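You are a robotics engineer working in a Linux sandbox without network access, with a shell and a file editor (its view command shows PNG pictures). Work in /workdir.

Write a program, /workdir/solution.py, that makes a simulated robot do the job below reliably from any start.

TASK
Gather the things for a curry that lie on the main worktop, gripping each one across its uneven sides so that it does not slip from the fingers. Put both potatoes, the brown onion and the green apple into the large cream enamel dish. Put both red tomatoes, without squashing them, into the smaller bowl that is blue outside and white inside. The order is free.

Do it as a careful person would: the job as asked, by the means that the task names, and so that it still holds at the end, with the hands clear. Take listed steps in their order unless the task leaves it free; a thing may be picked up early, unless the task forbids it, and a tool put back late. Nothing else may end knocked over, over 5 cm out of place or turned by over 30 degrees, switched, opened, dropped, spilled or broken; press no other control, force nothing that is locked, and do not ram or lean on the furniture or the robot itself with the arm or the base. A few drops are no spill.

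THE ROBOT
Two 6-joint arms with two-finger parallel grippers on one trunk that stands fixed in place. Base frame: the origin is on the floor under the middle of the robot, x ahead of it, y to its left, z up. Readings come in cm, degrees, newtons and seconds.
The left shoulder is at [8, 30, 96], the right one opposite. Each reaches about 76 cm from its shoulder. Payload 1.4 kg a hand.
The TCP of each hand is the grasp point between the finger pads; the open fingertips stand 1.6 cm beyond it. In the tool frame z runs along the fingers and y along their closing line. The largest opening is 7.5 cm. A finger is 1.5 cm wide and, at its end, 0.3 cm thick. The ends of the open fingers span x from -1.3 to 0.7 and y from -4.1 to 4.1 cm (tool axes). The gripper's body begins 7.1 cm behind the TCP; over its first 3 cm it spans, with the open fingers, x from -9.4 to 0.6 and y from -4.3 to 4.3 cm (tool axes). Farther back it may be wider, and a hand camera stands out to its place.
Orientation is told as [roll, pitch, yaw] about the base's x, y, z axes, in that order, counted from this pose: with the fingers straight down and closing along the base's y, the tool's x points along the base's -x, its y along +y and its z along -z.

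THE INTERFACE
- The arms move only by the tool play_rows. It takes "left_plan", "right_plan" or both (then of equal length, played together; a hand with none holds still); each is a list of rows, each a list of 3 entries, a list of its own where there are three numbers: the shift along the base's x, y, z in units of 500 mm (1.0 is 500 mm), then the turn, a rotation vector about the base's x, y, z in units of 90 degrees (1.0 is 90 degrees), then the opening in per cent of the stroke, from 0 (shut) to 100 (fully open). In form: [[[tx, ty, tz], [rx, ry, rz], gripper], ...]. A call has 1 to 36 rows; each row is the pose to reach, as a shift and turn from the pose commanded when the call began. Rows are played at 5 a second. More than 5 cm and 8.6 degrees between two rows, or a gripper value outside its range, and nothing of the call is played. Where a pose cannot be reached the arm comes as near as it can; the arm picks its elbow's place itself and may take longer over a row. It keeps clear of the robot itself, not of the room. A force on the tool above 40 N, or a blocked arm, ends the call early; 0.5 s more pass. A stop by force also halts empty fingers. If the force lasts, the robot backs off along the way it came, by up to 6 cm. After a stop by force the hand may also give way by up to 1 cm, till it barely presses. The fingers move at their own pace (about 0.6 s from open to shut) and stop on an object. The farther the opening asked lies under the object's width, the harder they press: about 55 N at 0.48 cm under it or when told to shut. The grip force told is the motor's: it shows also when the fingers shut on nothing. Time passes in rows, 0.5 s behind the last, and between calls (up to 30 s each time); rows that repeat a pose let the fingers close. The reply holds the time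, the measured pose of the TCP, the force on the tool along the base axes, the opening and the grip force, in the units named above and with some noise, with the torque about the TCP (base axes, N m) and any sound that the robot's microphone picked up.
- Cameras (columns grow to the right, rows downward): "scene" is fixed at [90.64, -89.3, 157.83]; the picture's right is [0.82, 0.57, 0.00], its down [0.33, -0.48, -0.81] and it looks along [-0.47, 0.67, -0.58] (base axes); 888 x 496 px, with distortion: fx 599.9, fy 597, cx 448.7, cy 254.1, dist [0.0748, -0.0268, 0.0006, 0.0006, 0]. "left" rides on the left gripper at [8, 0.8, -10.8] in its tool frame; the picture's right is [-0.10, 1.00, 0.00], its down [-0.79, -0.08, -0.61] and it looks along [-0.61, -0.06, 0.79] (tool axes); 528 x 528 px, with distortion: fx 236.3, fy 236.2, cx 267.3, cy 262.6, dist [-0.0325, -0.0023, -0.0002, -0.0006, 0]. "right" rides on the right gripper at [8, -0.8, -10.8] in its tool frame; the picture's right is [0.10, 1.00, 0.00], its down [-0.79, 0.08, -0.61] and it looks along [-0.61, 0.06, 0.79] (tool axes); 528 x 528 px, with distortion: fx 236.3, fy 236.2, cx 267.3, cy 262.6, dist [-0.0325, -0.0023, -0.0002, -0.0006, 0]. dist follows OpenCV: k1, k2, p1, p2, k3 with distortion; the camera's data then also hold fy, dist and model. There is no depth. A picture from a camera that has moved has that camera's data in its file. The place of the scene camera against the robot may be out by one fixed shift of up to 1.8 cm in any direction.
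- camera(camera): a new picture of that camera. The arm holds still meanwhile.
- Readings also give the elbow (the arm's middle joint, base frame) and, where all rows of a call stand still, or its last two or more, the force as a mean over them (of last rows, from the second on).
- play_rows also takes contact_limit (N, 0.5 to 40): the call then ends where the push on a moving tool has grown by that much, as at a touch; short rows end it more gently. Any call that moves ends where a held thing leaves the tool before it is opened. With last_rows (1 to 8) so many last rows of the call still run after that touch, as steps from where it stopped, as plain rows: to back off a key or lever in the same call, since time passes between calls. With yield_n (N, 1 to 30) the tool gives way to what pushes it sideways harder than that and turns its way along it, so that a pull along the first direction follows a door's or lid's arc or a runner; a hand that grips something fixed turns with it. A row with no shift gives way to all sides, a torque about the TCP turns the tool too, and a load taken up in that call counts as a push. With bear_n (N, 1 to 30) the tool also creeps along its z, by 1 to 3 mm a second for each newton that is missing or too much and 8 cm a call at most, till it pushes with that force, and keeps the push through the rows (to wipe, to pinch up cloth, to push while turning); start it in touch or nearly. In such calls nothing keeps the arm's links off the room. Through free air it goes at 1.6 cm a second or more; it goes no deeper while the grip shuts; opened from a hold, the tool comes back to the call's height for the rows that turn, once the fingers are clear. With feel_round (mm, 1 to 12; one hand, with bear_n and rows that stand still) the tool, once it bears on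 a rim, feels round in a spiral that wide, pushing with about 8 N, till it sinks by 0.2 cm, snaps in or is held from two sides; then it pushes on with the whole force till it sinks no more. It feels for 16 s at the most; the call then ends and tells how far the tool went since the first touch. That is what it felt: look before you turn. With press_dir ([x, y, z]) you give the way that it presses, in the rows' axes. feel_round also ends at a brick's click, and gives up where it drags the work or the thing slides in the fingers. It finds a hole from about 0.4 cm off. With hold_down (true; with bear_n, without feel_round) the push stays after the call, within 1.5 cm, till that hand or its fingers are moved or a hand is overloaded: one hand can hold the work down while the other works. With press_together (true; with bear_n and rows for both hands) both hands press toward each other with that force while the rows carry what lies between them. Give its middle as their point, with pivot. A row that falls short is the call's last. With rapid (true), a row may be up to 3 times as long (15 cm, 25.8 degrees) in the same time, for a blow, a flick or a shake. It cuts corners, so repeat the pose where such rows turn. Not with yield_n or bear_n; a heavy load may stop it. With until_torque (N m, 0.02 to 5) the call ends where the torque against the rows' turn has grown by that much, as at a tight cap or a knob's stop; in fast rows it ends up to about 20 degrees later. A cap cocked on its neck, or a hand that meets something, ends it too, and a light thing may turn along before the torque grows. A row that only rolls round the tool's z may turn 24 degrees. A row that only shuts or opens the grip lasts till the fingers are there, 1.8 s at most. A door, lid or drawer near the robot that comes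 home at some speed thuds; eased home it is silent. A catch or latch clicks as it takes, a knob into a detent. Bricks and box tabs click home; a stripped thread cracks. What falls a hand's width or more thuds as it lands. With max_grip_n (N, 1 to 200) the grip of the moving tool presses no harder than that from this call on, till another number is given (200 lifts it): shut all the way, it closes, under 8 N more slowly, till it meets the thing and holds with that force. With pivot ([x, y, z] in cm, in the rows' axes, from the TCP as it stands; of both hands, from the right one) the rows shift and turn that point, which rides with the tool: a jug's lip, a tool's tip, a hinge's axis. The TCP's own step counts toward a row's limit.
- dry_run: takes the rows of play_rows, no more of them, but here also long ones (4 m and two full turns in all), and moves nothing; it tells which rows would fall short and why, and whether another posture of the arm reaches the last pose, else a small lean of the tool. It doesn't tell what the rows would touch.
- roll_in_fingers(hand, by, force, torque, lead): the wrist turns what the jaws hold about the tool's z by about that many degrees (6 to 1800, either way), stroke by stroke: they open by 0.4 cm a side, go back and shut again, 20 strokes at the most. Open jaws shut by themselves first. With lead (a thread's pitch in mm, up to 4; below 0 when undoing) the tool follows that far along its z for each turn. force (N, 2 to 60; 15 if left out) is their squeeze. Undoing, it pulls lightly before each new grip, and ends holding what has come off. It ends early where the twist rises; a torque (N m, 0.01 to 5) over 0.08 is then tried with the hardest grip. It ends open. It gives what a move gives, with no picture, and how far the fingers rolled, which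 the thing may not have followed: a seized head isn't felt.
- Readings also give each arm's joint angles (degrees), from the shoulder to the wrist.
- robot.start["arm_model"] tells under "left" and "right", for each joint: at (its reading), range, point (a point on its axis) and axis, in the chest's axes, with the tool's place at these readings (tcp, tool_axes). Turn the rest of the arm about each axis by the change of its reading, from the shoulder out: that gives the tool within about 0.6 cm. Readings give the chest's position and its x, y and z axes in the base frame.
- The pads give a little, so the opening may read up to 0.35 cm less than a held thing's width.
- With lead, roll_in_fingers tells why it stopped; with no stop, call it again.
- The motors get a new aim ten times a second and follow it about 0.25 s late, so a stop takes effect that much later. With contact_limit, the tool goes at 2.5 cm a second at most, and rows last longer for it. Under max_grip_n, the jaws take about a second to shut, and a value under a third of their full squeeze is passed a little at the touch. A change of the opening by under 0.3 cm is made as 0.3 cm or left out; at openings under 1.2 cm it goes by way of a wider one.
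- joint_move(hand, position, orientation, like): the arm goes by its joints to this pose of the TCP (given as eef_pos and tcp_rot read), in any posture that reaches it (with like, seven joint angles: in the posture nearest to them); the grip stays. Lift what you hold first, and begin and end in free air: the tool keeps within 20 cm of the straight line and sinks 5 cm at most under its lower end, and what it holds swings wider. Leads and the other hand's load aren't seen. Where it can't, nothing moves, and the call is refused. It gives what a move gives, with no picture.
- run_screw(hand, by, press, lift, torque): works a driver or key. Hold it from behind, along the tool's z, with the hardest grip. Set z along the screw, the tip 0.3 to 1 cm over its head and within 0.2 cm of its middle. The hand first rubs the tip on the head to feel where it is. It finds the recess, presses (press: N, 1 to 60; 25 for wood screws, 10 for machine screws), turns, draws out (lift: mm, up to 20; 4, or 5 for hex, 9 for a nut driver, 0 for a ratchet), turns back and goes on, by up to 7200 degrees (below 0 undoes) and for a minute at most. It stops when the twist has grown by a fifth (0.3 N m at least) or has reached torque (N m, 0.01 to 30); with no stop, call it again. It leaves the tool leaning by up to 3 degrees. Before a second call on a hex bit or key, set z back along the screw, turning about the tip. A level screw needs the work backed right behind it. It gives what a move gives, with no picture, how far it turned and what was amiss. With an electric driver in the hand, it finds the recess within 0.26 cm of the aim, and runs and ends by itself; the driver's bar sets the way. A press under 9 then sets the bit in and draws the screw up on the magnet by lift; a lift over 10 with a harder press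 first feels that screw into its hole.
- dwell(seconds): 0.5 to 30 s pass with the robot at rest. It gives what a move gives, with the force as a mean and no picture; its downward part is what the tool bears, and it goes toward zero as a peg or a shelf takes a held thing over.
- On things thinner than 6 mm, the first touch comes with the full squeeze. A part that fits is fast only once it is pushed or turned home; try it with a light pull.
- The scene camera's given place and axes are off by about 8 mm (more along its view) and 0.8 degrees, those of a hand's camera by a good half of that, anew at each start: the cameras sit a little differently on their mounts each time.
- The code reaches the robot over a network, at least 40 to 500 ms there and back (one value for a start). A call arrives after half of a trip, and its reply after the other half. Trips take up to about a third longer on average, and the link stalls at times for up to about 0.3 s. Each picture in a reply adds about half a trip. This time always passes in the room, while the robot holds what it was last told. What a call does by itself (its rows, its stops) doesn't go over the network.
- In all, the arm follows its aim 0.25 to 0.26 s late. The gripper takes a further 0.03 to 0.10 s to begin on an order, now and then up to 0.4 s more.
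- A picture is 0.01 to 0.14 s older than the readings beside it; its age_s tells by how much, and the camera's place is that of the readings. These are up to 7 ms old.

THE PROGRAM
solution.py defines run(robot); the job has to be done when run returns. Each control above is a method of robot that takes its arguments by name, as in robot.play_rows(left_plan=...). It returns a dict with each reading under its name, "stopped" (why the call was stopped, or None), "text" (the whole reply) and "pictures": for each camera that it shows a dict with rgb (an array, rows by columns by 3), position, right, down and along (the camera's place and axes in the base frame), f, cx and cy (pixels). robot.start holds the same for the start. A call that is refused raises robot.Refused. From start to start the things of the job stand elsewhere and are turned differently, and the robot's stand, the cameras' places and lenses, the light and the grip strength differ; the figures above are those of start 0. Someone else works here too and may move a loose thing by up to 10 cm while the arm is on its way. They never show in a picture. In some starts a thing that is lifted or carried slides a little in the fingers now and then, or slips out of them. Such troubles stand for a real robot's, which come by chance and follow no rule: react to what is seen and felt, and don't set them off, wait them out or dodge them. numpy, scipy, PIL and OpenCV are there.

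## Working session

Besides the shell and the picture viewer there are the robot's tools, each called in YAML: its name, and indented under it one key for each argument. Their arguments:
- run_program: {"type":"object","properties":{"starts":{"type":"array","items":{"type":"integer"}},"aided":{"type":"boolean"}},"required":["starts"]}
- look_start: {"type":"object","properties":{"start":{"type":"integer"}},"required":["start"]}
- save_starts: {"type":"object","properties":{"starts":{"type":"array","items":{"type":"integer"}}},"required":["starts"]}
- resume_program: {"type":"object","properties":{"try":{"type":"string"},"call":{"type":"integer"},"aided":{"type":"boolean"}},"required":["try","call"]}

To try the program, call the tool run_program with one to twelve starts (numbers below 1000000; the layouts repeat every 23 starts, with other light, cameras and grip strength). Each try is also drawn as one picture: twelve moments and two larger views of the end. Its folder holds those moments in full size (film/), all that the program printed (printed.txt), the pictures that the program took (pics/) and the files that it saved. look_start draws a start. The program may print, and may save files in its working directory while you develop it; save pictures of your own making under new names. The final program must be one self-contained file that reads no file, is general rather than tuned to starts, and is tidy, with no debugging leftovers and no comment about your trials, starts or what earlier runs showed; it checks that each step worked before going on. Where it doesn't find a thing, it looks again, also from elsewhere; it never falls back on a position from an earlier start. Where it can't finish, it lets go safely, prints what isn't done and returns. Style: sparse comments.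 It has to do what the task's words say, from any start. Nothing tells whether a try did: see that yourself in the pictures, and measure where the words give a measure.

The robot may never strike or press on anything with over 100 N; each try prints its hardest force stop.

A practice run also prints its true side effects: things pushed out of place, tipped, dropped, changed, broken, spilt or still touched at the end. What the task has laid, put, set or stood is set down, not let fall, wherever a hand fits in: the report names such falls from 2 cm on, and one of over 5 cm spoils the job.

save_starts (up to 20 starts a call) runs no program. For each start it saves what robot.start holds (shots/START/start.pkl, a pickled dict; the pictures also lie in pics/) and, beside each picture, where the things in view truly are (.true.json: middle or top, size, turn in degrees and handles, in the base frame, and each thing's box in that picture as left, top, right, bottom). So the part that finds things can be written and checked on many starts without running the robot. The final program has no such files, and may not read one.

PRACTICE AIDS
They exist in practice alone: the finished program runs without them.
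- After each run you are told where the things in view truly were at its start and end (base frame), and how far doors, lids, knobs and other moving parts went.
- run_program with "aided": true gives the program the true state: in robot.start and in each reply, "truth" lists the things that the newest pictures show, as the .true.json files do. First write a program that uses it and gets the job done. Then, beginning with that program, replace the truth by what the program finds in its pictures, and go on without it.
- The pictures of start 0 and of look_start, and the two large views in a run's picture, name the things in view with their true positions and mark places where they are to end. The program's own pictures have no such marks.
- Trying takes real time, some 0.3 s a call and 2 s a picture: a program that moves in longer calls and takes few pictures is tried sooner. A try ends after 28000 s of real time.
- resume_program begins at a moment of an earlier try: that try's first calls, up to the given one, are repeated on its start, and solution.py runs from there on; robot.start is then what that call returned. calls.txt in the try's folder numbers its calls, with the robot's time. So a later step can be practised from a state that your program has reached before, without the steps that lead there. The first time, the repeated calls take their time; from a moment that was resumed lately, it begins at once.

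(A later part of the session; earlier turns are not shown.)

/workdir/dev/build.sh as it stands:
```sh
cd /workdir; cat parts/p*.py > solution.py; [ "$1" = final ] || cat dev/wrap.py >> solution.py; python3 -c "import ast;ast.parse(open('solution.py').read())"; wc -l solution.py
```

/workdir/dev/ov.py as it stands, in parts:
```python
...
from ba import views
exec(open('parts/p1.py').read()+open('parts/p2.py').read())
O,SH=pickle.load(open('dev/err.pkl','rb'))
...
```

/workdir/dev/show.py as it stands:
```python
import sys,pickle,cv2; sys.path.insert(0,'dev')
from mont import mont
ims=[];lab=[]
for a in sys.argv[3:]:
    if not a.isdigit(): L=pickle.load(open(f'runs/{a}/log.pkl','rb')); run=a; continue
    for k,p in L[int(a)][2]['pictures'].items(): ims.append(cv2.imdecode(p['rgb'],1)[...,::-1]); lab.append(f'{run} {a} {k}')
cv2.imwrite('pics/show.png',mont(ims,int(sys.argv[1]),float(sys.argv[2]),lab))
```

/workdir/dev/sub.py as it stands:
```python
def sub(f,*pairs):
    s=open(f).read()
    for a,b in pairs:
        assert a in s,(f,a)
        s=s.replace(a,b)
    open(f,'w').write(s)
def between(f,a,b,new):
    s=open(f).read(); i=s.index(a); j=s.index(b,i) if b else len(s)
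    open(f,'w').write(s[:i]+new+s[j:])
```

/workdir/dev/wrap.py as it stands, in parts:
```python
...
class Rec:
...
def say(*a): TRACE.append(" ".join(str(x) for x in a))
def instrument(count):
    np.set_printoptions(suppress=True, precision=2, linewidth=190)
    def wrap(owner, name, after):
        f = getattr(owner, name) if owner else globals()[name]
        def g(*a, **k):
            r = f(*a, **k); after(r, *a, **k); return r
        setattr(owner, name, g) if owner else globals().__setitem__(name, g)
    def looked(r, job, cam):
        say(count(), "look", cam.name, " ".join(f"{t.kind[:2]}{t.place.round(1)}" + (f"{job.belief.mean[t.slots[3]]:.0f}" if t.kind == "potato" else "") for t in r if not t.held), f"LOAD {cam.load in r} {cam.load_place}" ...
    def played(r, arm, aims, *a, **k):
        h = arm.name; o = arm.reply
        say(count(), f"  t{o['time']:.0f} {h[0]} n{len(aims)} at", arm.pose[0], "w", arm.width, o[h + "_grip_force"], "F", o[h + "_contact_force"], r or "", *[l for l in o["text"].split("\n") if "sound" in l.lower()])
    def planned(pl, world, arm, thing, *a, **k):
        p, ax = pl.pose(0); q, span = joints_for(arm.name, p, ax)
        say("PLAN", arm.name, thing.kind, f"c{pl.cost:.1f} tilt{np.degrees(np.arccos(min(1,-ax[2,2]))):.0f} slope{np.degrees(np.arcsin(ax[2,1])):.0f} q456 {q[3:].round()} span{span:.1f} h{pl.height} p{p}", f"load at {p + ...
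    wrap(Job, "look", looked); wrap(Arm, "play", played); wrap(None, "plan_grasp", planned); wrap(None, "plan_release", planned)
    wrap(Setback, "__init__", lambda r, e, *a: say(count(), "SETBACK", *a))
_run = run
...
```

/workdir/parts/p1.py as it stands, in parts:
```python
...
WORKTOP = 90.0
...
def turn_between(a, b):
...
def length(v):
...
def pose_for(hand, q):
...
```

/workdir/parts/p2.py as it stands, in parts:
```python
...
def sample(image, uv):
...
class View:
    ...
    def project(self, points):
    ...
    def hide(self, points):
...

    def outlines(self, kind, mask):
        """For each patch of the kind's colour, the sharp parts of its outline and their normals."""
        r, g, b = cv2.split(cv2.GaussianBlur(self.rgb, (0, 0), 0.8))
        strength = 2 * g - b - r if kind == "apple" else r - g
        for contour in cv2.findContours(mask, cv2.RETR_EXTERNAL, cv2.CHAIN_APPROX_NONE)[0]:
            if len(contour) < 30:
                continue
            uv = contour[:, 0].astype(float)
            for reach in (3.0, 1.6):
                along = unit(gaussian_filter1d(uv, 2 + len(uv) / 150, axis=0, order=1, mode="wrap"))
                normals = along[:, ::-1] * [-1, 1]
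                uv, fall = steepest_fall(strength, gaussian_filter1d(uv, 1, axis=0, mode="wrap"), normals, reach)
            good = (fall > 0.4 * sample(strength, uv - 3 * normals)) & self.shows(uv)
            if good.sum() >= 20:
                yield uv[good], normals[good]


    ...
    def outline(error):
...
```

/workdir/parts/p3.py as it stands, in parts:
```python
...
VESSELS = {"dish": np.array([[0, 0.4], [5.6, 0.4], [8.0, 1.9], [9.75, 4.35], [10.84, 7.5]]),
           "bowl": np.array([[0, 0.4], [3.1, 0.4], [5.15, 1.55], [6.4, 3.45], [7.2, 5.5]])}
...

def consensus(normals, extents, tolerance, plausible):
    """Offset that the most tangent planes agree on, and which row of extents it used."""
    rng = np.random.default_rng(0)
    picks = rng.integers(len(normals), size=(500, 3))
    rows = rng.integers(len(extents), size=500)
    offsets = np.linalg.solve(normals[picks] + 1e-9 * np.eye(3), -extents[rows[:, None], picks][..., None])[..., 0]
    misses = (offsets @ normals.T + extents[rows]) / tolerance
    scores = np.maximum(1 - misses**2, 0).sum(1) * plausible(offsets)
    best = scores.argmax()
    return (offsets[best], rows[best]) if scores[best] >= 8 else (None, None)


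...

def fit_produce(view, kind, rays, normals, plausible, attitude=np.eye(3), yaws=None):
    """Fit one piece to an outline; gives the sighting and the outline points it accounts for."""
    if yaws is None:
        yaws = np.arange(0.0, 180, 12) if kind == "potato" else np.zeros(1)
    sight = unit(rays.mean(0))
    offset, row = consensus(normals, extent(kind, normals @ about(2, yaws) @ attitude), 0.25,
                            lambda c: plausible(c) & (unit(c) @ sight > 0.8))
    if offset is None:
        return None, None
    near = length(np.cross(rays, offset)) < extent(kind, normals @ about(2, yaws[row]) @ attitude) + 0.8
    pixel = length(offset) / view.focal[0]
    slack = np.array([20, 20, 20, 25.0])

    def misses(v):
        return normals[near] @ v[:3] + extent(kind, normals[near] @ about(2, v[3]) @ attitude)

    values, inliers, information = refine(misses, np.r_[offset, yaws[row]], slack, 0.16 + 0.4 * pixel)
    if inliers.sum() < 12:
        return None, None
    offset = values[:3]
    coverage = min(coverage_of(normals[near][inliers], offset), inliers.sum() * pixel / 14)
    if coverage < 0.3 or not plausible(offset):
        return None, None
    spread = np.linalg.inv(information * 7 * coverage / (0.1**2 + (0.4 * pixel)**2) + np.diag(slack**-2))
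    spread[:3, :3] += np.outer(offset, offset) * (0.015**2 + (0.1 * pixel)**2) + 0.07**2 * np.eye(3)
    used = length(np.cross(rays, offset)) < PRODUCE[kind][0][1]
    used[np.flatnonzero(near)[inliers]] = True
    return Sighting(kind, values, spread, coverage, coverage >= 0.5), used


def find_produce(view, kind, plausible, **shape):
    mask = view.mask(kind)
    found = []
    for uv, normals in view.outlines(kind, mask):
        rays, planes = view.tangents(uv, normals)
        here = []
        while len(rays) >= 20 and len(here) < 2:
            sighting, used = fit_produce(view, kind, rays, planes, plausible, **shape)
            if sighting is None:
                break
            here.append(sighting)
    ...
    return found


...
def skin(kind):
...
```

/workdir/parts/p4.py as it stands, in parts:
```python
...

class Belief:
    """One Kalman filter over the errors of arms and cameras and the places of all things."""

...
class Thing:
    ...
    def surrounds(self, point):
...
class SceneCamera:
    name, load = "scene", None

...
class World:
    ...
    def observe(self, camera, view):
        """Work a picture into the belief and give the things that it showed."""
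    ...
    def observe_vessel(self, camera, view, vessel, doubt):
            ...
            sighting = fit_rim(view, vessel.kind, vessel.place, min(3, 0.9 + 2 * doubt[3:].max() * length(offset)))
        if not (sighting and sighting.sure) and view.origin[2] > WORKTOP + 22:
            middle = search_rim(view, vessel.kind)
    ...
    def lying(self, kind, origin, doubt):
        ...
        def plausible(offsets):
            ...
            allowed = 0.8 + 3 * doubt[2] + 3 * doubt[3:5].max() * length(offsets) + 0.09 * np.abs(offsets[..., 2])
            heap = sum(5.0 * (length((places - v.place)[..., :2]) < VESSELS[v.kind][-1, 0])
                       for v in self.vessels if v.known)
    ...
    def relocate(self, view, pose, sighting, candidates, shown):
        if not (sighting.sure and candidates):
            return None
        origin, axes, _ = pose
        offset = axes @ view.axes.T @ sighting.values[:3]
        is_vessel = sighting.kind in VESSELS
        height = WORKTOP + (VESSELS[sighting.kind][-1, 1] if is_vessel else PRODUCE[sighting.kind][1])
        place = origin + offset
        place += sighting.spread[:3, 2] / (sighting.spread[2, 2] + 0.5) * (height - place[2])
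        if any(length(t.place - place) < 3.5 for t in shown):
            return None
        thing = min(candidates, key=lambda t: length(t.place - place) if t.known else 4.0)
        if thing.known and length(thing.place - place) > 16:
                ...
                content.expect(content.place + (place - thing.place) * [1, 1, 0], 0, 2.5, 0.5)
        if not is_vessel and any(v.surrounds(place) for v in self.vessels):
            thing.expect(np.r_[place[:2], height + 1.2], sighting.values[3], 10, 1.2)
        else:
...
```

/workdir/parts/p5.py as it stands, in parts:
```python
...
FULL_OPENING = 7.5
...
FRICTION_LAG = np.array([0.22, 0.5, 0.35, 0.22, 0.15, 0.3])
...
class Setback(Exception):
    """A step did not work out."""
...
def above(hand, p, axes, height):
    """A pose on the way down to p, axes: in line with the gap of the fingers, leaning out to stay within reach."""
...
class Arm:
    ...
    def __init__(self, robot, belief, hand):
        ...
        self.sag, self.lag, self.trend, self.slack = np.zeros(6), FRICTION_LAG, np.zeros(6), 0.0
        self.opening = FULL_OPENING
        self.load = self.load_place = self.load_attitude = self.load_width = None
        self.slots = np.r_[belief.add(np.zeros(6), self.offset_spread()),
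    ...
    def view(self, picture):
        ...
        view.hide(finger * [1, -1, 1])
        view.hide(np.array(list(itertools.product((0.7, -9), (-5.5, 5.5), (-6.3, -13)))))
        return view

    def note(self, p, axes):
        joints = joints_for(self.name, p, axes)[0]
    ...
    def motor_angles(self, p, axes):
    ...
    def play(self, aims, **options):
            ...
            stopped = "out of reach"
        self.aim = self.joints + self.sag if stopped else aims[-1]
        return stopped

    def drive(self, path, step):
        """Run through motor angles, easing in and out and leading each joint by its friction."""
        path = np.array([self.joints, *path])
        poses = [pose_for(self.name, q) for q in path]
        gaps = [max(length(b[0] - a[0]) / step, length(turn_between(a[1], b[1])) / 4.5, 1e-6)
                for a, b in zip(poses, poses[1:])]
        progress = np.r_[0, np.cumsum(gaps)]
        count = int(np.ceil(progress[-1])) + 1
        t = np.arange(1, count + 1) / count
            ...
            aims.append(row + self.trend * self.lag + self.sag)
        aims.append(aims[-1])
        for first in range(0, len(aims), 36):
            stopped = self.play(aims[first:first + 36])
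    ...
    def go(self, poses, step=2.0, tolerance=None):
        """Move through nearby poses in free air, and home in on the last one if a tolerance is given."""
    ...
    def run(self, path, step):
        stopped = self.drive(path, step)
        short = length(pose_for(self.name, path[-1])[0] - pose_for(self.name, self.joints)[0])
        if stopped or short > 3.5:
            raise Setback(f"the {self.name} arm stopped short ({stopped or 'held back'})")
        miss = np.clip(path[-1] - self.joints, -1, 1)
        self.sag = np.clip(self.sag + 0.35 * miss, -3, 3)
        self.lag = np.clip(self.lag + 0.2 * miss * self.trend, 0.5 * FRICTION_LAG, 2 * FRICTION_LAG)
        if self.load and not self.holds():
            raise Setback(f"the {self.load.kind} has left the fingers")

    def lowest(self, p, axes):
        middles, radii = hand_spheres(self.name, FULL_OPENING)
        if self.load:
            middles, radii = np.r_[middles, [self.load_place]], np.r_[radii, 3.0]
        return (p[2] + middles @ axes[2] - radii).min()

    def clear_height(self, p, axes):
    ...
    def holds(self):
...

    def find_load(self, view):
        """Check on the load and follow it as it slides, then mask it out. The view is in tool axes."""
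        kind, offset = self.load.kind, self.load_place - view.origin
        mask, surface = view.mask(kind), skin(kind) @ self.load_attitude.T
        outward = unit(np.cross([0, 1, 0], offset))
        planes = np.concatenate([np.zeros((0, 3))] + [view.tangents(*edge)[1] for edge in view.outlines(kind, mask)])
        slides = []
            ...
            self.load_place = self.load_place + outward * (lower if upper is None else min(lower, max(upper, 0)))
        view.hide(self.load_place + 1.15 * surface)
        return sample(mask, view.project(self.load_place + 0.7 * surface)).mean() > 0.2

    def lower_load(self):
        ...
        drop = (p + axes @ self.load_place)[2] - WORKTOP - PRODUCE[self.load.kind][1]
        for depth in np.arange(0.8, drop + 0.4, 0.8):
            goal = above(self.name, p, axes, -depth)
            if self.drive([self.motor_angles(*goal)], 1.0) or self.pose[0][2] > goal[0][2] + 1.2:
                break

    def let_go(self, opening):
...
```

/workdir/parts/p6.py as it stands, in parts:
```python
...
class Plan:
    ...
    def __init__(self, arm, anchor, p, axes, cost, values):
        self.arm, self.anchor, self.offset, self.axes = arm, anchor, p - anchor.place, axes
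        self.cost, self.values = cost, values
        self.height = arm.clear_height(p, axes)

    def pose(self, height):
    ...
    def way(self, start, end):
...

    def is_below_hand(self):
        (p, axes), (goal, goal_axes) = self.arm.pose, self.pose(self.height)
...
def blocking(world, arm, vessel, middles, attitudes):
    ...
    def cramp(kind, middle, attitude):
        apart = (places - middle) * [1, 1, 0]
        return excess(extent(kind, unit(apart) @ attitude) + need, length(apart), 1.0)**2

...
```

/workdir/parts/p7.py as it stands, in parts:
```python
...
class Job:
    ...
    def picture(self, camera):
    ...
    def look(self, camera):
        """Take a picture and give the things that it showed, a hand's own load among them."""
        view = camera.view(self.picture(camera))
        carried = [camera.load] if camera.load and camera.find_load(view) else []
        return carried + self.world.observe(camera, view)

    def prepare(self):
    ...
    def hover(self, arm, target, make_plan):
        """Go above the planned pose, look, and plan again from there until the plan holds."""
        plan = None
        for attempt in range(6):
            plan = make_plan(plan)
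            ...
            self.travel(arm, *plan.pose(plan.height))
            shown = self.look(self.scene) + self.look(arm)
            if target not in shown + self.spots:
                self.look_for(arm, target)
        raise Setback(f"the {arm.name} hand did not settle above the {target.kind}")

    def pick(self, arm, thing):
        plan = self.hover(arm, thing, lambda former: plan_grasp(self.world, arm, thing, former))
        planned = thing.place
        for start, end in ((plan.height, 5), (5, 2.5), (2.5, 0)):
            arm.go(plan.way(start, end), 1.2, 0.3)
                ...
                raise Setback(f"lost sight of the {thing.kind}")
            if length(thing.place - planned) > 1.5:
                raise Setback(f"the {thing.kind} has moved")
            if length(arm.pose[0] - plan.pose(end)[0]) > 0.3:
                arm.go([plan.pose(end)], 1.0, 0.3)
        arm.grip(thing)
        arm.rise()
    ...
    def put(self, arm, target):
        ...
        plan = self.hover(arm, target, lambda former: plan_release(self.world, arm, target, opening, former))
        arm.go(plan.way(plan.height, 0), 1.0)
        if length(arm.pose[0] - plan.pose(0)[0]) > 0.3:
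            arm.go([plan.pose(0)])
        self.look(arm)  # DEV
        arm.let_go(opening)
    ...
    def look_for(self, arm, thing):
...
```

```bash
cd /workdir && python3 - <<'E'
exec(open('dev/sub.py').read())
sub('parts/p4.py',
('heap = sum(5.0 *','heap = sum(3.0 *'),
('''        if not is_vessel and any(v.surrounds(place) for v in self.vessels):
            thing.expect''','''        if in_vessel:
            thing.expect'''),
('''        if any(length(t.place - place) < 3.5 for t in shown):
            return None
''','''        in_vessel = not is_vessel and any(v.surrounds(place) for v in self.vessels)
        # From low down, the pieces in a vessel merge into one outline.
        if (in_vessel and origin[2] < OVERVIEW) or any(length(t.place - place) < 3.5 for t in shown):
            return None
'''),
('view.origin[2] > WORKTOP + 22:','view.origin[2] > OVERVIEW:'),
('''class Belief:''','''OVERVIEW = WORKTOP + 22


class Belief:'''))
sub('parts/p5.py',
('''        self.opening = FULL_OPENING
        self.load =''','''        self.opening, self.adrift = FULL_OPENING, False
        self.load ='''),
('''        self.aim = self.joints + self.sag if stopped else aims[-1]
        return stopped
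''','''        self.aim = aims[-1]
        if stopped:
            self.aim, self.adrift = self.joints + self.sag, True
        return stopped

    def rows_between(self, start, end, step):
        a, b = pose_for(self.name, start), pose_for(self.name, end)
        return max(length(b[0] - a[0]) / step, length(turn_between(a[1], b[1])) / 4.5, 1e-6)
'''),
('''        poses = [pose_for(self.name, q) for q in path]
        gaps = [max(length(b[0] - a[0]) / step, length(turn_between(a[1], b[1])) / 4.5, 1e-6)
                for a, b in zip(poses, poses[1:])]
        progress = np.r_[0, np.cumsum(gaps)]
''','''        progress = np.r_[0, np.cumsum([self.rows_between(a, b, step) for a, b in zip(path, path[1:])])]
'''),
('''        aims.append(aims[-1])
''','''        lead_in = np.linspace(self.aim, aims[0], 2 + int(self.rows_between(self.aim, aims[0], 4.0)))
        aims = [*lead_in[1:-1], *aims, aims[-1]]
'''),
('''        stopped = self.drive(path, step)
        short =''','''        stopped = self.drive(path, step)
        if self.adrift and not stopped:
            # A stop leaves the commanded pose unknown; where the arm rests in free air tells it again.
            self.aim, self.adrift = self.aim + self.joints - path[-1], False
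            stopped = self.drive(path[-1:], step)
        if self.load and not self.holds():
            raise Setback(f"the {self.load.kind} has left the fingers")
        short ='''),
('''        if stopped or short > 3.5:
''','''        if stopped or short > 3.5:
            self.adrift = True
'''),
('''2 * FRICTION_LAG)
        if self.load and not self.holds():
            raise Setback(f"the {self.load.kind} has left the fingers")
''','''2 * FRICTION_LAG)

    def sink(self, poses):
        """Go down through poses until something bears the hand up; gives the height left over."""
        for p, axes in poses:
            self.go([(p, axes)], 1.0)
            if self.pose[0][2] > p[2] + 1.0:
                break
        return self.pose[0][2] - poses[-1][0][2]
'''),
('''    def find_load(self, view):
        """Check on the load and follow it as it slides, then mask it out. The view is in tool axes."""
        kind, offset = self.load.kind, self.load_place - view.origin
        mask, surface = view.mask(kind), skin(kind) @ self.load_attitude.T
''','''    def follow_load(self, view):
        """Follow the load as it slides in the fingers, then mask it out. The view is in tool axes."""
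        kind, offset = self.load.kind, self.load_place - view.origin
'''),
('view.outlines(kind, mask)])','view.outlines(kind)])'),
('''        view.hide(self.load_place + 1.15 * surface)
        return sample(mask, view.project(self.load_place + 0.7 * surface)).mean() > 0.2
''','''        view.hide(self.load_place + 1.15 * skin(kind) @ self.load_attitude.T)
'''),
('''(-6.3, -13)))))
''','''(-6.3, -13)))))
        if self.load:
            self.follow_load(view)
'''),
('''        for depth in np.arange(0.8, drop + 0.4, 0.8):
            goal = above(self.name, p, axes, -depth)
            if self.drive([self.motor_angles(*goal)], 1.0) or self.pose[0][2] > goal[0][2] + 1.2:
                break
''','''        self.sink([above(self.name, p, axes, -depth) for depth in np.linspace(0, drop, 13)[1:]])
'''))
sub('parts/p2.py',('def outlines(self, kind, mask):','def outlines(self, kind):'),('cv2.findContours(mask,','cv2.findContours(self.mask(kind),'))
sub('parts/p3.py',('''    mask = view.mask(kind)
''',''),('view.outlines(kind, mask)','view.outlines(kind)'),
('plausible, **shape):','plausible):'),('plausible, **shape)','plausible)'),
(', attitude=np.eye(3), yaws=None):','):'),
('''    if yaws is None:
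        yaws =''','''    yaws ='''),(' @ attitude)',')'))
sub('parts/p7.py',
('''        """Take a picture and give the things that it showed, a hand's own load among them."""
        view = camera.view(self.picture(camera))
        carried = [camera.load] if camera.load and camera.find_load(view) else []
        return carried + self.world.observe(camera, view)
''','''        """Take a picture and give the things that it showed."""
        return self.world.observe(camera, camera.view(self.picture(camera)))
'''),
('''        plan = None
        for attempt''','''        plan, trusted = None, target in self.spots
        for attempt'''),
('''            shown = self.look(self.scene) + self.look(arm)
            if target not in shown + self.spots:
                self.look_for(arm, target)
''','''            if target not in self.look(self.scene) + self.look(arm) and not trusted:
                self.look_for(arm, target)
                trusted = True
'''),
('''        planned = thing.place
''','''        if thing.done:
            raise Setback(f"this {thing.kind} is in the {thing.goal.kind} already")
'''),
('''            if length(thing.place - planned) > 1.5:
                raise Setback(f"the {thing.kind} has moved")
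            if length(arm.pose[0] - plan.pose(end)[0]) > 0.3:
                arm.go([plan.pose(end)], 1.0, 0.3)
''','''            plan.close_in(end)
'''),
('''        arm.go(plan.way(plan.height, 0), 1.0)
        if length(arm.pose[0] - plan.pose(0)[0]) > 0.3:
            arm.go([plan.pose(0)])
''','''        arm.go(plan.way(plan.height, 3.6), 1.0)
        self.look(self.scene)
        plan.close_in(3.6)
        if arm.sink([plan.pose(height) for height in (2.4, 1.2, 0)]) > min(1.0 + 0.5 * arm.load.tries, 3.0):
            raise Setback(f"something is in the way of the {arm.load.kind}")
'''))
sub('parts/p4.py',('''    name, load = "scene", None''','''    name = "scene"'''))
sub('parts/p6.py',
('''        self.cost, self.values = cost, values
''','''        self.cost, self.values, self.made_for = cost, values, anchor.place
'''),
('''    def is_below_hand(self):''','''    def close_in(self, height):
        """Take up what the last look has changed, and make sure that the hand has got there."""
        if length(self.anchor.place - self.made_for) > 1.5:
            raise Setback(f"the {self.anchor.kind} has moved")
        p, axes = self.pose(height)
        if length(self.arm.pose[0] - p) > 0.3:
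            self.arm.go([(p, axes)], 1.0, 0.3)
        if length(self.arm.pose[0] - p) > 1.0:
            raise Setback(f"the way to the {self.anchor.kind} is blocked")

    def is_below_hand(self):'''))
sub('dev/wrap.py',('''f"LOAD {cam.load in r} {cam.load_place}" if cam.load else ""''','''f"LOAD {cam.load_place}" if getattr(cam, "load", 0) else ""'''))
E
grep -n "attitude" parts/p3.py; cat dev/moved.py; grep -n "bo\[" runs/008_start13/trace.txt | sed -E 's/^([0-9]+:[0-9]+ look [a-z]+).*(bo\[[^]]*\]).*/\1 \2/' | awk '{print}' | head -30 | tr '\n' ';'
```

```text
import sys,pickle,numpy as np
for d in sys.argv[1:]:
    L=pickle.load(open(d+'/log.pkl','rb'));S={};ev=[]
    for i,(n,k,o) in enumerate(L):
        if not o['pictures']: continue
        for t in o.get('truth',[]):
            c=np.array(t['centre']);l=S.setdefault(t['name'],[])
            if not any(np.linalg.norm(c-x)<0.7 for x in l):
                if l and i>26 and abs(c[2]-l[0][2])<0.3 and t['name'] not in('orange half','slice of bread'): ev.append(f"#{i} {t['name']} {c} from {min(l,key=lambda x:np.linalg.norm(c-x))}")
                l.append(c)
    print(d,ev)
1:1 look scene bo[63.2 12.8 95.5];8:10 look left bo[62.5 12.4 95.5];10:12 look left bo[62.4 12.6 95.4];12:14 look left bo[62.5 12.5 95.4];17:21 look right bo[62.5 12.6 95.4];19:23 look right bo[62.3 12.6 95.4];21:25 look right bo[62.4 12.6 95.5];22:26 look scene bo[62.4 12.6 95.4];26:28 look scene bo[62.4 12.6 95.4];40:40 look scene bo[62.2 12.6 95.4];50:49 look scene bo[62.1 12.5 95.4];54:51 look scene bo[62.1 12.5 95.4];69:64 look scene bo[62.1 12.5 95.5];78:72 look scene bo[62.1 12.5 95.4];82:74 look scene bo[62.1 12.5 95.4];96:86 look scene bo[62.1 12.4 95.4];106:95 look scene bo[62.  12.4 95.4];110:97 look scene bo[63.3 11.9 95.5];111:98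 look right bo[61.8 12.3 95.5];123:109 look right bo[61.8 12.3 95.6];126:111 look scene bo[62.  12.3 95.5];136:120 look scene bo[62.  12.2 95.5];141:123 look scene bo[61.9 12.2 95.5];142:124 look left bo[61.8 12.3 95.5];156:136 look scene bo[62.9  5.3 95.5];157:137 look left bo[62.9  5.4 95.5];160:139 look scene bo[62.9  5.3 95.5];161:140 look left bo[63.   5.3 95.5];164:142 look scene bo[63.   5.2 95.5];165:143 look left bo[63.   5.2 95.5];
```

```bash
cd /workdir && sed -n '140,160p' runs/008_start13/trace.txt | cut -c1-170; python3 dev/moved.py runs/005* runs/006* runs/007*
```

```text
122   t207 l n13 at [ 48.96   4.44 101.38] w 7.5 0.0 F [-7.0, 4.3, -3.1] 
123 look scene to[49.   4.2 92.4] ap[ 61.5 -29.9  94.5] to[62.2 28.2 92.4] po[ 69.7 -22.6  93.9]59 po[ 67.8 -28.3  93.7]-130 di[ 65.5 -26.5  97.5] bo[61.9 12.2 95.5] 
124 look left to[49.   4.3 92.4] bo[61.8 12.3 95.5] 
PLAN left tomato c1.0 tilt19 slope-0 q456 [62. -0. -0.] span48.7 h9.0 p[48.65  4.48 92.31] c[-0.38  0.    0.  ]
125   t210 l n6 at [48.64  4.49 97.28] w 7.5 0.0 F [-4.5, 2.8, -0.7] 
126 look left to[48.9  4.4 92.4] 
127   t212 l n5 at [48.65  4.61 94.78] w 7.5 0.0 F [-2.4, 0.9, -0.2] 
128 look left to[48.9  4.5 92.4] 
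129   t214 l n5 at [48.6   4.67 92.65] w 7.5 0.0 F [-4.4, 1.7, -0.7] 
130   t216 l n3 at [48.6   4.51 92.4 ] w 7.5 0.1 F [2.3, 0.7, 1.8] 
131 look left to[48.8  4.5 92.4] 
132   t219 l n6 at [48.59  4.66 92.04] w 5.86 6.4 F [-4.1, 3.0, -0.8] 
133   t221 l n10 at [ 48.31   4.83 102.26] w 5.86 5.9 F [1.8, -1.2, 0.1] 
134 look left  LOAD True [-0.27 -0.   -0.2 ]
PLAN left bowl c2.8 tilt49 slope2 q456 [ 22. -13. -14.] span46.3 h9.0 p[63.37 11.62 93.35] load at [ 1.55 -0.77 93.68]
135   t224 l n9 at [ 62.97  11.76 101.64] w 5.86 6.3 F [0.3, -0.5, 0.0] 
136 look scene ap[ 61.4 -29.8  94.5] po[ 69.8 -22.4  93.9]63 po[ 67.9 -28.   93.8]-130 di[ 65.5 -26.3  97.5] bo[62.9  5.3 95.5] 
137 look left ap[ 61.4 -29.9  94.5] bo[62.9  5.4 95.5] LOAD True [-0.23 -0.   -0.17]
PLAN left bowl c3.5 tilt49 slope2 q456 [ 31. -13. -14.] span49.6 h9.0 p[64.45  4.61 93.4 ] load at [ 1.55 -0.77 93.68]
138   t228 l n5 at [ 64.18   4.49 101.68] w 5.86 5.7 F [-7.4, 3.2, -4.5] 
139 look scene ap[ 61.4 -29.9  94.5] po[ 69.8 -22.4  93.9]65 po[ 67.9 -28.   93.8]-129 to[63.3 24.7 92.4] di[ 65.5 -26.4  97.5] bo[62.9  5.3 95.5] 
runs/005_start0 []
runs/006_start1 []
runs/006_start2 []
runs/006_start3 []
runs/006_start4 []
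runs/006_start5 []
runs/006_start6 []
runs/006_start7 ['#90 rooibos tea bag [ 97.5 -54.3  90.9] from [ 97.5 -49.7  90.9]']
runs/006_start9 []
runs/007_start11 ['#99 rooibos tea bag [ 92.5 -59.3  90.9] from [ 92.5 -54.7  90.9]']
runs/007_start4 []
runs/007_start5 []
runs/007_start8 []
```

```bash
cd /workdir && python3 - <<'E'
exec(open('dev/sub.py').read())
sub('parts/p4.py',
('''        if not (sighting.sure and candidates):
            return None
        origin, axes, _ = pose
        offset = axes @ view.axes.T @ sighting.values[:3]
        is_vessel = sighting.kind in VESSELS
''','''        is_vessel = sighting.kind in VESSELS
        may_be_carried = not is_vessel and any(t.held for t in self.produce)
        if may_be_carried or not (sighting.sure and candidates):
            return None
        origin, axes, _ = pose
        offset = axes @ view.axes.T @ sighting.values[:3]
'''))
sub('dev/wrap.py',('''    wrap(Setback,''','''    wrap(World, "relocate", lambda r, w, v, pose, s, *a: r and say(count(), "RELOC", r.kind, r.place, f"cov{s.coverage:.2f}"))
    wrap(Setback,'''))
E
sh dev/build.sh; python3 dev/show.py 1 1.5 008_start13 139; sed -n '160,185p' runs/008_start13/trace.txt | cut -c1-170 | grep look
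```

```text
1392 solution.py
139 look scene ap[ 61.4 -29.9  94.5] po[ 69.8 -22.4  93.9]65 po[ 67.9 -28.   93.8]-129 to[63.3 24.7 92.4] di[ 65.5 -26.4  97.5] bo[62.9  5.3 95.5] 
140 look left ap[ 61.4 -29.9  94.5] bo[63.   5.3 95.5] LOAD True [-0.21 -0.   -0.16]
142 look scene ap[ 61.4 -29.9  94.5] po[ 69.8 -22.5  93.9]67 po[ 68.  -27.9  93.9]-129 to[64.1 27.3 92.4] di[ 65.5 -26.4  97.5] bo[63.   5.2 95.5] 
143 look left bo[63.   5.2 95.5] LOAD True [-0.23  0.   -0.17]
145 look left  LOAD False [-0.23  0.   -0.17]
150 look left to[65.8  4.5 93.8] bo[63.   5.2 95.5] 
151 look scene ap[ 61.4 -30.   94.5] po[ 69.9 -22.5  93.9]69 po[ 68.1 -27.9  93.9]-128 to[62.2 28.  92.4] di[ 65.5 -26.5  97.5] bo[63.   5.2 95.5] 
153 look scene to[62.2 28.  92.4] ap[ 61.4 -30.   94.5] po[ 69.9 -22.5  93.9]70 po[ 68.1 -27.8  93.9]-128 di[ 65.5 -26.5  97.5] bo[63.   5.2 95.5] 
154 look left to[62.2 28.1 92.4] 
156 look left to[62.2 28.1 92.4] 
158 look left to[62.2 28.1 92.4] 
```

View /workdir/pics/show.png

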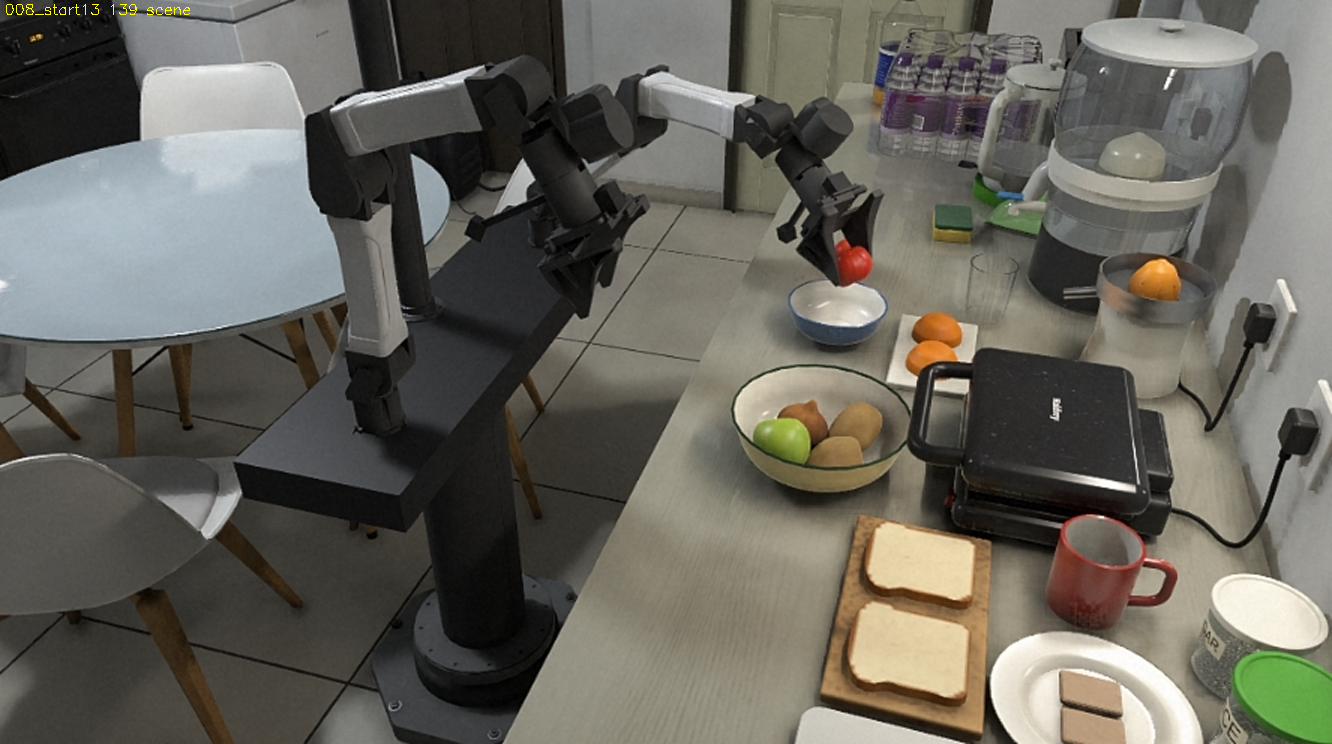

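run_program:
  starts: [14,19,20,21,22,35,39,32]
  aided: true

```text
start 14: the program ran to its end; ended at 376 s after 208 calls; force stops 0; side effects: none; picture: runs/009_start14/film.png
truly, at the start (base frame, cm): potato middle [48.7, -33.4, 91.8], turned 89.0 degrees; enamel dish middle [66.4, -21.0, 93.8], turned 90.0 degrees; onion middle [50.2, -10.3, 92.8], turned -75.0 degrees; potato middle [62.1, -44.7, 91.8], turned 163.0 degrees; apple middle [59.5, -1.0, 92.8], turned -5.0 degrees; tomato middle [49.5, 2.2, 92.4]; porridge bowl middle [63.3, 13.4, 92.9], turned -4.0 degrees; tomato middle [56.4, 39.0, 92.4]; worktop top drawer middle [74.7, 29.2, 78.8], slid to 0.0 (shut 0.0, open 54.0); worktop third drawer middle [74.7, 29.2, 64.8], slid to 0.0 (shut 0.0, open 54.0); orange half middle [78.5, 12.5, 93.0], turned 90.0 degrees; plate cupboard right door middle [49.8, -55.5, 49.2], turned to 0.0 degrees (shut 0.0, open 100.0); plastic board middle [78.5, 8.2, 90.6], turned 90.0 degrees; sponge middle [78.0, 53.0, 91.6]
truly, at the end (base frame, cm): potato middle [69.5, -23.8, 93.0], turned -143.0 degrees; enamel dish middle [66.4, -21.0, 93.8], turned 90.0 degrees; onion middle [63.1, -18.5, 93.5], turned -93.0 degrees; potato middle [68.6, -16.8, 93.1], turned 115.0 degrees; apple middle [63.2, -25.4, 94.4], turned -3.0 degrees; tomato middle [65.2, 12.5, 93.2]; porridge bowl middle [63.3, 13.4, 92.9], turned -4.0 degrees; tomato middle [60.5, 15.5, 94.6]
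truly, parts that move: worktop top drawer slides from 0 (shut) to 540 (open) mm: 0 at the start, 0 to 0 on the way, 0 at the end; worktop third drawer slides from 0 (shut) to 540 (open) mm: 0 at the start, 0 to 0 on the way, 0 at the end; plate cupboard right door turns from 0 (shut) to 100 (open) degrees: 0 at the start, 0 to 0 on the way, 0 at the end; sandwich press switch turns from -7 (shut) to 7 (open) degrees: -7 at the start, -7 to -7 on the way, -7 at the end; kitchen scale tare button slides from 0 (shut) to 2 (open) mm: -0 at the start, -0 to -0 on the way, -0 at the end; sandwich press plate turns from 0 (shut) to 100 (open) degrees: 0.1 at the start, 0 to 0.1 on the way, -0 at the end; plate cupboard left door turns from 0 (shut) to 100 (open) degrees: 0 at the start, 0 to 0 on the way, 0 at the end; filter tap turns from 0 (shut) to 60 (open) degrees: -0 at the start, -0 to -0 on the way, -0 at the end

start 19: the program ran to its end; ended at 328 s after 208 calls; force stops 0; side effects: none; picture: runs/009_start19/film.png
truly, at the start (base frame, cm): potato middle [50.1, -25.6, 91.8], turned 94.0 degrees; enamel dish middle [66.4, -16.0, 93.8], turned 90.0 degrees; onion middle [49.7, -13.5, 92.8], turned -177.0 degrees; potato middle [52.1, -44.3, 91.8], turned -118.0 degrees; apple middle [57.6, 3.0, 92.8], turned 55.0 degrees; tomato middle [52.0, 15.4, 92.4]; porridge bowl middle [64.5, 17.0, 92.9], turned 90.0 degrees; tomato middle [57.3, 41.8, 92.4]; worktop top drawer middle [74.7, 34.2, 78.8], slid to 0.0 (shut 0.0, open 54.0); orange half middle [78.5, 17.5, 93.0], turned 90.0 degrees; plastic board middle [78.5, 13.2, 90.6], turned 90.0 degrees; worktop third drawer middle [74.7, 34.2, 64.8], slid to 0.0 (shut 0.0, open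 54.0); orange half middle [78.5, 9.0, 93.0], turned 90.0 degrees
truly, at the end (base frame, cm): potato middle [69.3, -12.5, 93.6], turned 132.0 degrees; enamel dish middle [66.4, -16.0, 93.8], turned 90.0 degrees; onion middle [63.5, -13.7, 93.6], turned -161.0 degrees; potato middle [69.9, -18.7, 92.9], turned -146.0 degrees; apple middle [63.2, -20.2, 94.3], turned 43.0 degrees; tomato middle [67.2, 15.6, 93.6]; porridge bowl middle [64.5, 17.0, 92.9], turned 90.0 degrees; tomato middle [62.5, 19.0, 94.2]
truly, parts that move: worktop top drawer slides from 0 (shut) to 540 (open) mm: 0 at the start, 0 to 0 on the way, 0 at the end; worktop third drawer slides from 0 (shut) to 540 (open) mm: 0 at the start, 0 to 0 on the way, 0 at the end; kitchen scale tare button slides from 0 (shut) to 2 (open) mm: -0 at the start, -0 to -0 on the way, -0 at the end; sandwich press switch turns from -7 (shut) to 7 (open) degrees: -7 at the start, -7 to -7 on the way, -7 at the end; plate cupboard right door turns from 0 (shut) to 100 (open) degrees: 0 at the start, 0 to 0 on the way, 0 at the end; sandwich press plate turns from 0 (shut) to 100 (open) degrees: 0.1 at the start, 0 to 0.1 on the way, -0 at the end; plate cupboard left door turns from 0 (shut) to 100 (open) degrees: 0 at the start, 0 to 0 on the way, 0 at the end; filter tap turns from 0 (shut) to 60 (open) degrees: -0 at the start, -0 to -0 on the way, -0 at the end

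start 20: the program ran to its end; ended at 317 s after 208 calls; force stops 0; side effects: none; picture: runs/009_start20/film.png
truly, at the start (base frame, cm): potato middle [49.0, -20.1, 91.8], turned 100.0 degrees; enamel dish middle [66.4, -16.0, 93.8], turned 90.0 degrees; onion middle [50.9, -7.2, 92.8], turned -160.0 degrees; potato middle [54.6, -39.8, 91.8], turned -84.0 degrees; apple middle [48.2, 3.7, 92.8], turned 98.0 degrees; tomato middle [50.7, 20.7, 92.4]; porridge bowl middle [64.5, 17.0, 92.9], turned 90.0 degrees; tomato middle [55.7, 41.3, 92.4]; worktop top drawer middle [74.7, 34.2, 78.8], slid to 0.0 (shut 0.0, open 54.0); slice of bread middle [80.6, -33.2, 92.1]; orange half middle [78.5, 17.5, 93.0], turned 90.0 degrees; bread board middle [80.5, -39.5, 90.7], turned 90.0 degrees; plastic board middle [78.5, 13.2, 90.6], turned 90.0 degrees; worktop third drawer middle [74.7, 34.2, 64.8], slid to 0.0 (shut 0.0, open 54.0); slice of bread middle [80.6, -46.0, 92.1]; orange half middle [78.5, 9.0, 93.0], turned 90.0 degrees
truly, at the end (base frame, cm): potato middle [71.6, -16.7, 93.2], turned -129.0 degrees; enamel dish middle [66.4, -16.0, 93.8], turned 90.0 degrees; onion middle [65.6, -20.5, 93.7], turned -152.0 degrees; potato middle [66.4, -12.2, 92.8], turned -18.0 degrees; apple middle [61.3, -15.7, 94.6], turned 105.0 degrees; tomato middle [66.6, 15.4, 93.4]; porridge bowl middle [64.5, 17.0, 92.9], turned 90.0 degrees; tomato middle [61.9, 18.6, 94.2]
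truly, parts that move: worktop top drawer slides from 0 (shut) to 540 (open) mm: 0 at the start, 0 to 0 on the way, 0 at the end; worktop third drawer slides from 0 (shut) to 540 (open) mm: 0 at the start, 0 to 0 on the way, 0 at the end; kitchen scale tare button slides from 0 (shut) to 2 (open) mm: -0 at the start, -0 to -0 on the way, -0 at the end; sandwich press plate turns from 0 (shut) to 100 (open) degrees: 0.1 at the start, 0 to 0.1 on the way, -0 at the end; sandwich press switch turns from -7 (shut) to 7 (open) degrees: -7 at the start, -7 to -7 on the way, -7 at the end; plate cupboard left door turns from 0 (shut) to 100 (open) degrees: 0 at the start, 0 to 0 on the way, 0 at the end; filter tap turns from 0 (shut) to 60 (open) degrees: -0 at the start, -0 to -0 on the way, -0 at the end; juicer cone turns from 0 (shut) to 360 (open) degrees: -0 at the start, -0 to -0 on the way, -0 at the end

start 21: the program ran to its end; ended at 322 s after 216 calls; force stops 0; side effects: none; picture: runs/009_start21/film.png
truly, at the start (base frame, cm): potato middle [54.6, -27.2, 91.8], turned -179.0 degrees; enamel dish middle [71.4, -21.0, 93.8], turned 90.0 degrees; onion middle [56.1, -13.9, 92.8], turned -110.0 degrees; potato middle [68.5, -44.7, 91.8], turned -163.0 degrees; apple middle [59.1, -4.2, 92.8], turned 86.0 degrees; tomato middle [57.6, 13.9, 92.4]; porridge bowl middle [69.5, 12.0, 92.9], turned 90.0 degrees; tomato middle [70.3, 33.2, 92.4]; worktop top drawer middle [79.7, 29.2, 78.8], slid to 0.0 (shut 0.0, open 54.0); plate cupboard left door middle [54.8, -15.1, 49.2], turned to 0.0 degrees (shut 0.0, open 100.0)
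truly, at the end (base frame, cm): potato middle [74.3, -19.1, 93.0], turned -146.0 degrees; enamel dish middle [71.3, -20.8, 93.8], turned 89.0 degrees; onion middle [70.1, -16.0, 93.8], turned -123.0 degrees; potato middle [72.7, -24.7, 92.9], turned -164.0 degrees; apple middle [67.2, -21.8, 94.1], turned 65.0 degrees; tomato middle [71.1, 9.4, 93.4]; porridge bowl middle [69.5, 11.4, 92.9], turned 89.0 degrees; tomato middle [67.0, 13.5, 94.3]
truly, parts that move: worktop top drawer slides from 0 (shut) to 540 (open) mm: 0 at the start, 0 to 0 on the way, 0 at the end; plate cupboard left door turns from 0 (shut) to 100 (open) degrees: 0 at the start, 0 to 0 on the way, 0 at the end; sandwich press switch turns from -7 (shut) to 7 (open) degrees: -7 at the start, -7 to -7 on the way, -7 at the end; kitchen scale tare button slides from 0 (shut) to 2 (open) mm: -0 at the start, -0 to -0 on the way, -0 at the end; sandwich press plate turns from 0 (shut) to 100 (open) degrees: 0.1 at the start, -0 to 0.1 on the way, -0 at the end; filter tap turns from 0 (shut) to 60 (open) degrees: -0 at the start, -0 to -0 on the way, -0 at the end; worktop third drawer slides from 0 (shut) to 540 (open) mm: 0 at the start, 0 to 0 on the way, 0 at the end; juicer cone turns from 0 (shut) to 360 (open) degrees: -0 at the start, -0 to -0 on the way, -0 at the end

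start 22: the program ran to its end; ended at 350 s after 222 calls; force stops 0; side effects: none; picture: runs/009_start22/film.png
truly, at the start (base frame, cm): potato middle [53.4, -25.1, 91.8], turned 92.0 degrees; enamel dish middle [71.4, -21.0, 93.8], turned 90.0 degrees; onion middle [53.8, -14.2, 92.8], turned 127.0 degrees; potato middle [56.1, -49.0, 91.8], turned -178.0 degrees; apple middle [56.0, 1.7, 92.8], turned -152.0 degrees; tomato middle [53.6, 14.0, 92.4]; porridge bowl middle [69.5, 12.0, 92.9], turned 90.0 degrees; tomato middle [57.5, 30.9, 92.4]; worktop top drawer middle [79.7, 29.2, 78.8], slid to 0.0 (shut 0.0, open 54.0); plate cupboard left door middle [54.8, -15.1, 49.2], turned to 0.0 degrees (shut 0.0, open 100.0)
truly, at the end (base frame, cm): potato middle [75.6, -18.6, 93.1], turned 119.0 degrees; enamel dish middle [71.4, -21.0, 93.8], turned 90.0 degrees; onion middle [69.2, -17.2, 93.9], turned 127.0 degrees; potato middle [72.2, -24.6, 92.7], turned -160.0 degrees; apple middle [66.5, -22.4, 94.4], turned -148.0 degrees; tomato middle [70.8, 9.0, 93.5]; porridge bowl middle [69.4, 11.5, 92.9], turned 90.0 degrees; tomato middle [68.4, 14.2, 94.0]
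truly, parts that move: worktop top drawer slides from 0 (shut) to 540 (open) mm: 0 at the start, 0 to 0 on the way, 0 at the end; plate cupboard left door turns from 0 (shut) to 100 (open) degrees: 0 at the start, 0 to 0 on the way, 0 at the end; kitchen scale tare button slides from 0 (shut) to 2 (open) mm: -0 at the start, -0 to -0 on the way, -0 at the end; sandwich press switch turns from -7 (shut) to 7 (open) degrees: -7 at the start, -7 to -7 on the way, -7 at the end; plate cupboard right door turns from 0 (shut) to 100 (open) degrees: 0 at the start, 0 to 0 on the way, 0 at the end; sandwich press plate turns from 0 (shut) to 100 (open) degrees: 0.1 at the start, 0 to 0.1 on the way, -0 at the end; filter tap turns from 0 (shut) to 60 (open) degrees: -0 at the start, -0 to -0 on the way, -0 at the end; worktop third drawer slides from 0 (shut) to 540 (open) mm: 0 at the start, 0 to 0 on the way, 0 at the end

start 35: the program ran to its end; ended at 431 s after 216 calls; force stops 0; side effects: none; picture: runs/009_start35/film.png
truly, at the start (base frame, cm): potato middle [55.2, -28.1, 91.8], turned -164.0 degrees; enamel dish middle [71.4, -26.0, 93.8], turned 90.0 degrees; onion middle [52.3, -14.9, 92.8], turned 89.0 degrees; potato middle [58.1, -57.0, 91.8], turned -85.0 degrees; apple middle [64.6, -7.7, 92.8], turned 42.0 degrees; tomato middle [56.6, 9.0, 92.4]; porridge bowl middle [69.5, 7.0, 92.9], turned 90.0 degrees; tomato middle [65.6, 31.7, 92.4]; worktop top drawer middle [79.7, 24.2, 78.8], slid to 0.0 (shut 0.0, open 54.0); plate cupboard left door middle [54.8, -20.1, 49.2], turned to 0.0 degrees (shut 0.0, open 100.0)
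truly, at the end (base frame, cm): potato middle [70.3, -22.1, 92.8], turned 174.0 degrees; enamel dish middle [71.4, -26.0, 93.8], turned 90.0 degrees; onion middle [65.2, -26.4, 95.0], turned 99.0 degrees; potato middle [70.4, -27.8, 92.5], turned 26.0 degrees; apple middle [75.0, -30.6, 94.9], turned 36.0 degrees; tomato middle [72.4, 6.6, 93.5]; porridge bowl middle [69.5, 7.0, 92.9], turned 90.0 degrees; tomato middle [66.5, 7.9, 94.3]
truly, parts that move: worktop top drawer slides from 0 (shut) to 540 (open) mm: 0 at the start, 0 to 0 on the way, 0 at the end; plate cupboard left door turns from 0 (shut) to 100 (open) degrees: 0 at the start, 0 to 0 on the way, 0 at the end; kitchen scale tare button slides from 0 (shut) to 2 (open) mm: -0 at the start, -0 to -0 on the way, -0 at the end; plate cupboard right door turns from 0 (shut) to 100 (open) degrees: 0 at the start, 0 to 0 on the way, 0 at the end; sandwich press plate turns from 0 (shut) to 100 (open) degrees: 0.1 at the start, -0 to 0.1 on the way, -0 at the end; filter tap turns from 0 (shut) to 60 (open) degrees: -0 at the start, -0 to -0 on the way, -0 at the end; worktop third drawer slides from 0 (shut) to 540 (open) mm: 0 at the start, 0 to 0 on the way, 0 at the end; juicer cone turns from 0 (shut) to 360 (open) degrees: -0 at the start, -0 to -0 on the way, -0 at the end

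start 39: the program ran to its end; ended at 430 s after 250 calls; force stops 0; side effects: tomato was let fall 2 cm into its place; picture: runs/009_start39/film.png
truly, at the start (base frame, cm): potato middle [55.2, -25.6, 91.8], turned 176.0 degrees; enamel dish middle [71.4, -16.0, 93.8], turned 90.0 degrees; onion middle [53.9, -13.6, 92.8], turned -7.0 degrees; potato middle [61.0, -46.8, 91.8], turned -2.0 degrees; apple middle [60.6, 2.2, 92.8], turned 33.0 degrees; tomato middle [57.5, 13.9, 92.4]; porridge bowl middle [69.5, 17.0, 92.9], turned 90.0 degrees; tomato middle [64.7, 37.2, 92.4]; worktop top drawer middle [79.7, 34.2, 78.8], slid to 0.0 (shut 0.0, open 54.0)
truly, at the end (base frame, cm): potato middle [73.0, -11.3, 93.0], turned 177.0 degrees; enamel dish middle [71.4, -16.1, 93.8], turned 90.0 degrees; onion middle [68.1, -15.4, 93.8], turned 1.0 degrees; potato middle [74.3, -18.5, 92.5], turned 75.0 degrees; apple middle [69.4, -21.6, 94.7], turned 29.0 degrees; tomato middle [72.5, 16.2, 93.6]; porridge bowl middle [69.5, 17.0, 92.9], turned 90.0 degrees; tomato middle [66.8, 18.1, 94.2]
truly, parts that move: worktop top drawer slides from 0 (shut) to 540 (open) mm: 0 at the start, 0 to 0 on the way, 0 at the end; kitchen scale tare button slides from 0 (shut) to 2 (open) mm: -0 at the start, -0 to -0 on the way, -0 at the end; sandwich press switch turns from -7 (shut) to 7 (open) degrees: -7 at the start, -7 to -7 on the way, -7 at the end; sandwich press plate turns from 0 (shut) to 100 (open) degrees: 0.1 at the start, -0 to 0.1 on the way, -0 at the end; plate cupboard left door turns from 0 (shut) to 100 (open) degrees: 0 at the start, 0 to 0 on the way, 0 at the end; filter tap turns from 0 (shut) to 60 (open) degrees: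 -0 at the start, -0 to -0 on the way, -0 at the end; worktop third drawer slides from 0 (shut) to 540 (open) mm: 0 at the start, 0 to 0 on the way, 0 at the end; juicer cone turns from 0 (shut) to 360 (open) degrees: -0 at the start, -0 to -0 on the way, -0 at the end
Setback: the left arm stopped short (stopped in row 4 (left hand): the held thing left the tool; the commanded pose is now the measured one).

start 32: the program ran to its end; ended at 328 s after 218 calls; force stops 0; side effects: none; picture: runs/009_start32/film.png
truly, at the start (base frame, cm): potato middle [50.6, -13.6, 91.8], turned -93.0 degrees; enamel dish middle [66.4, -11.0, 93.8], turned 90.0 degrees; onion middle [50.0, 5.0, 92.8], turned 1.0 degrees; potato middle [65.7, -31.7, 91.8], turned -40.0 degrees; apple middle [61.2, 8.4, 92.8], turned -64.0 degrees; tomato middle [50.1, 19.4, 92.4]; porridge bowl middle [64.5, 22.0, 92.9], turned 90.0 degrees; tomato middle [59.3, 36.2, 92.4]; worktop top drawer middle [74.7, 39.2, 78.8], slid to 0.0 (shut 0.0, open 54.0); orange half middle [78.5, 22.5, 93.0], turned 90.0 degrees; plastic board middle [78.5, 18.2, 90.6], turned 90.0 degrees; slice of bread middle [80.6, -28.2, 92.1]; bread board middle [80.5, -34.5, 90.7], turned 90.0 degrees; orange half middle [78.5, 14.0, 93.0], turned 90.0 degrees; slice of bread middle [80.6, -41.0, 92.1]; worktop third drawer middle [74.7, 39.2, 64.8], slid to 0.0 (shut 0.0, open 54.0)
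truly, at the end (base frame, cm): potato middle [64.8, -11.4, 92.5], turned -153.0 degrees; enamel dish middle [66.4, -11.0, 93.8], turned 90.0 degrees; onion middle [61.4, -7.7, 94.9], turned -21.0 degrees; potato middle [69.4, -14.7, 93.0], turned 29.0 degrees; apple middle [68.7, -6.0, 94.7], turned -84.0 degrees; tomato middle [61.3, 22.9, 94.5]; porridge bowl middle [64.5, 22.0, 92.9], turned 90.0 degrees; tomato middle [66.6, 21.7, 93.3]
truly, parts that move: worktop top drawer slides from 0 (shut) to 540 (open) mm: 0 at the start, 0 to 0 on the way, 0 at the end; worktop third drawer slides from 0 (shut) to 540 (open) mm: 0 at the start, 0 to 0 on the way, 0 at the end; plate cupboard right door turns from 0 (shut) to 100 (open) degrees: 0 at the start, 0 to 0 on the way, 0 at the end; sandwich press plate turns from 0 (shut) to 100 (open) degrees: 0.1 at the start, 0 to 0.1 on the way, -0 at the end; plate cupboard left door turns from 0 (shut) to 100 (open) degrees: 0 at the start, 0 to 0 on the way, 0 at the end; sandwich press switch turns from -7 (shut) to 7 (open) degrees: -7 at the start, -7 to -7 on the way, -7 at the end; kitchen scale tare button slides from 0 (shut) to 2 (open) mm: -0 at the start, -0 to -0 on the way, -0 at the end; filter tap turns from 0 (shut) to 60 (open) degrees: -0 at the start, -0 to -0 on the way, -0 at the end
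```

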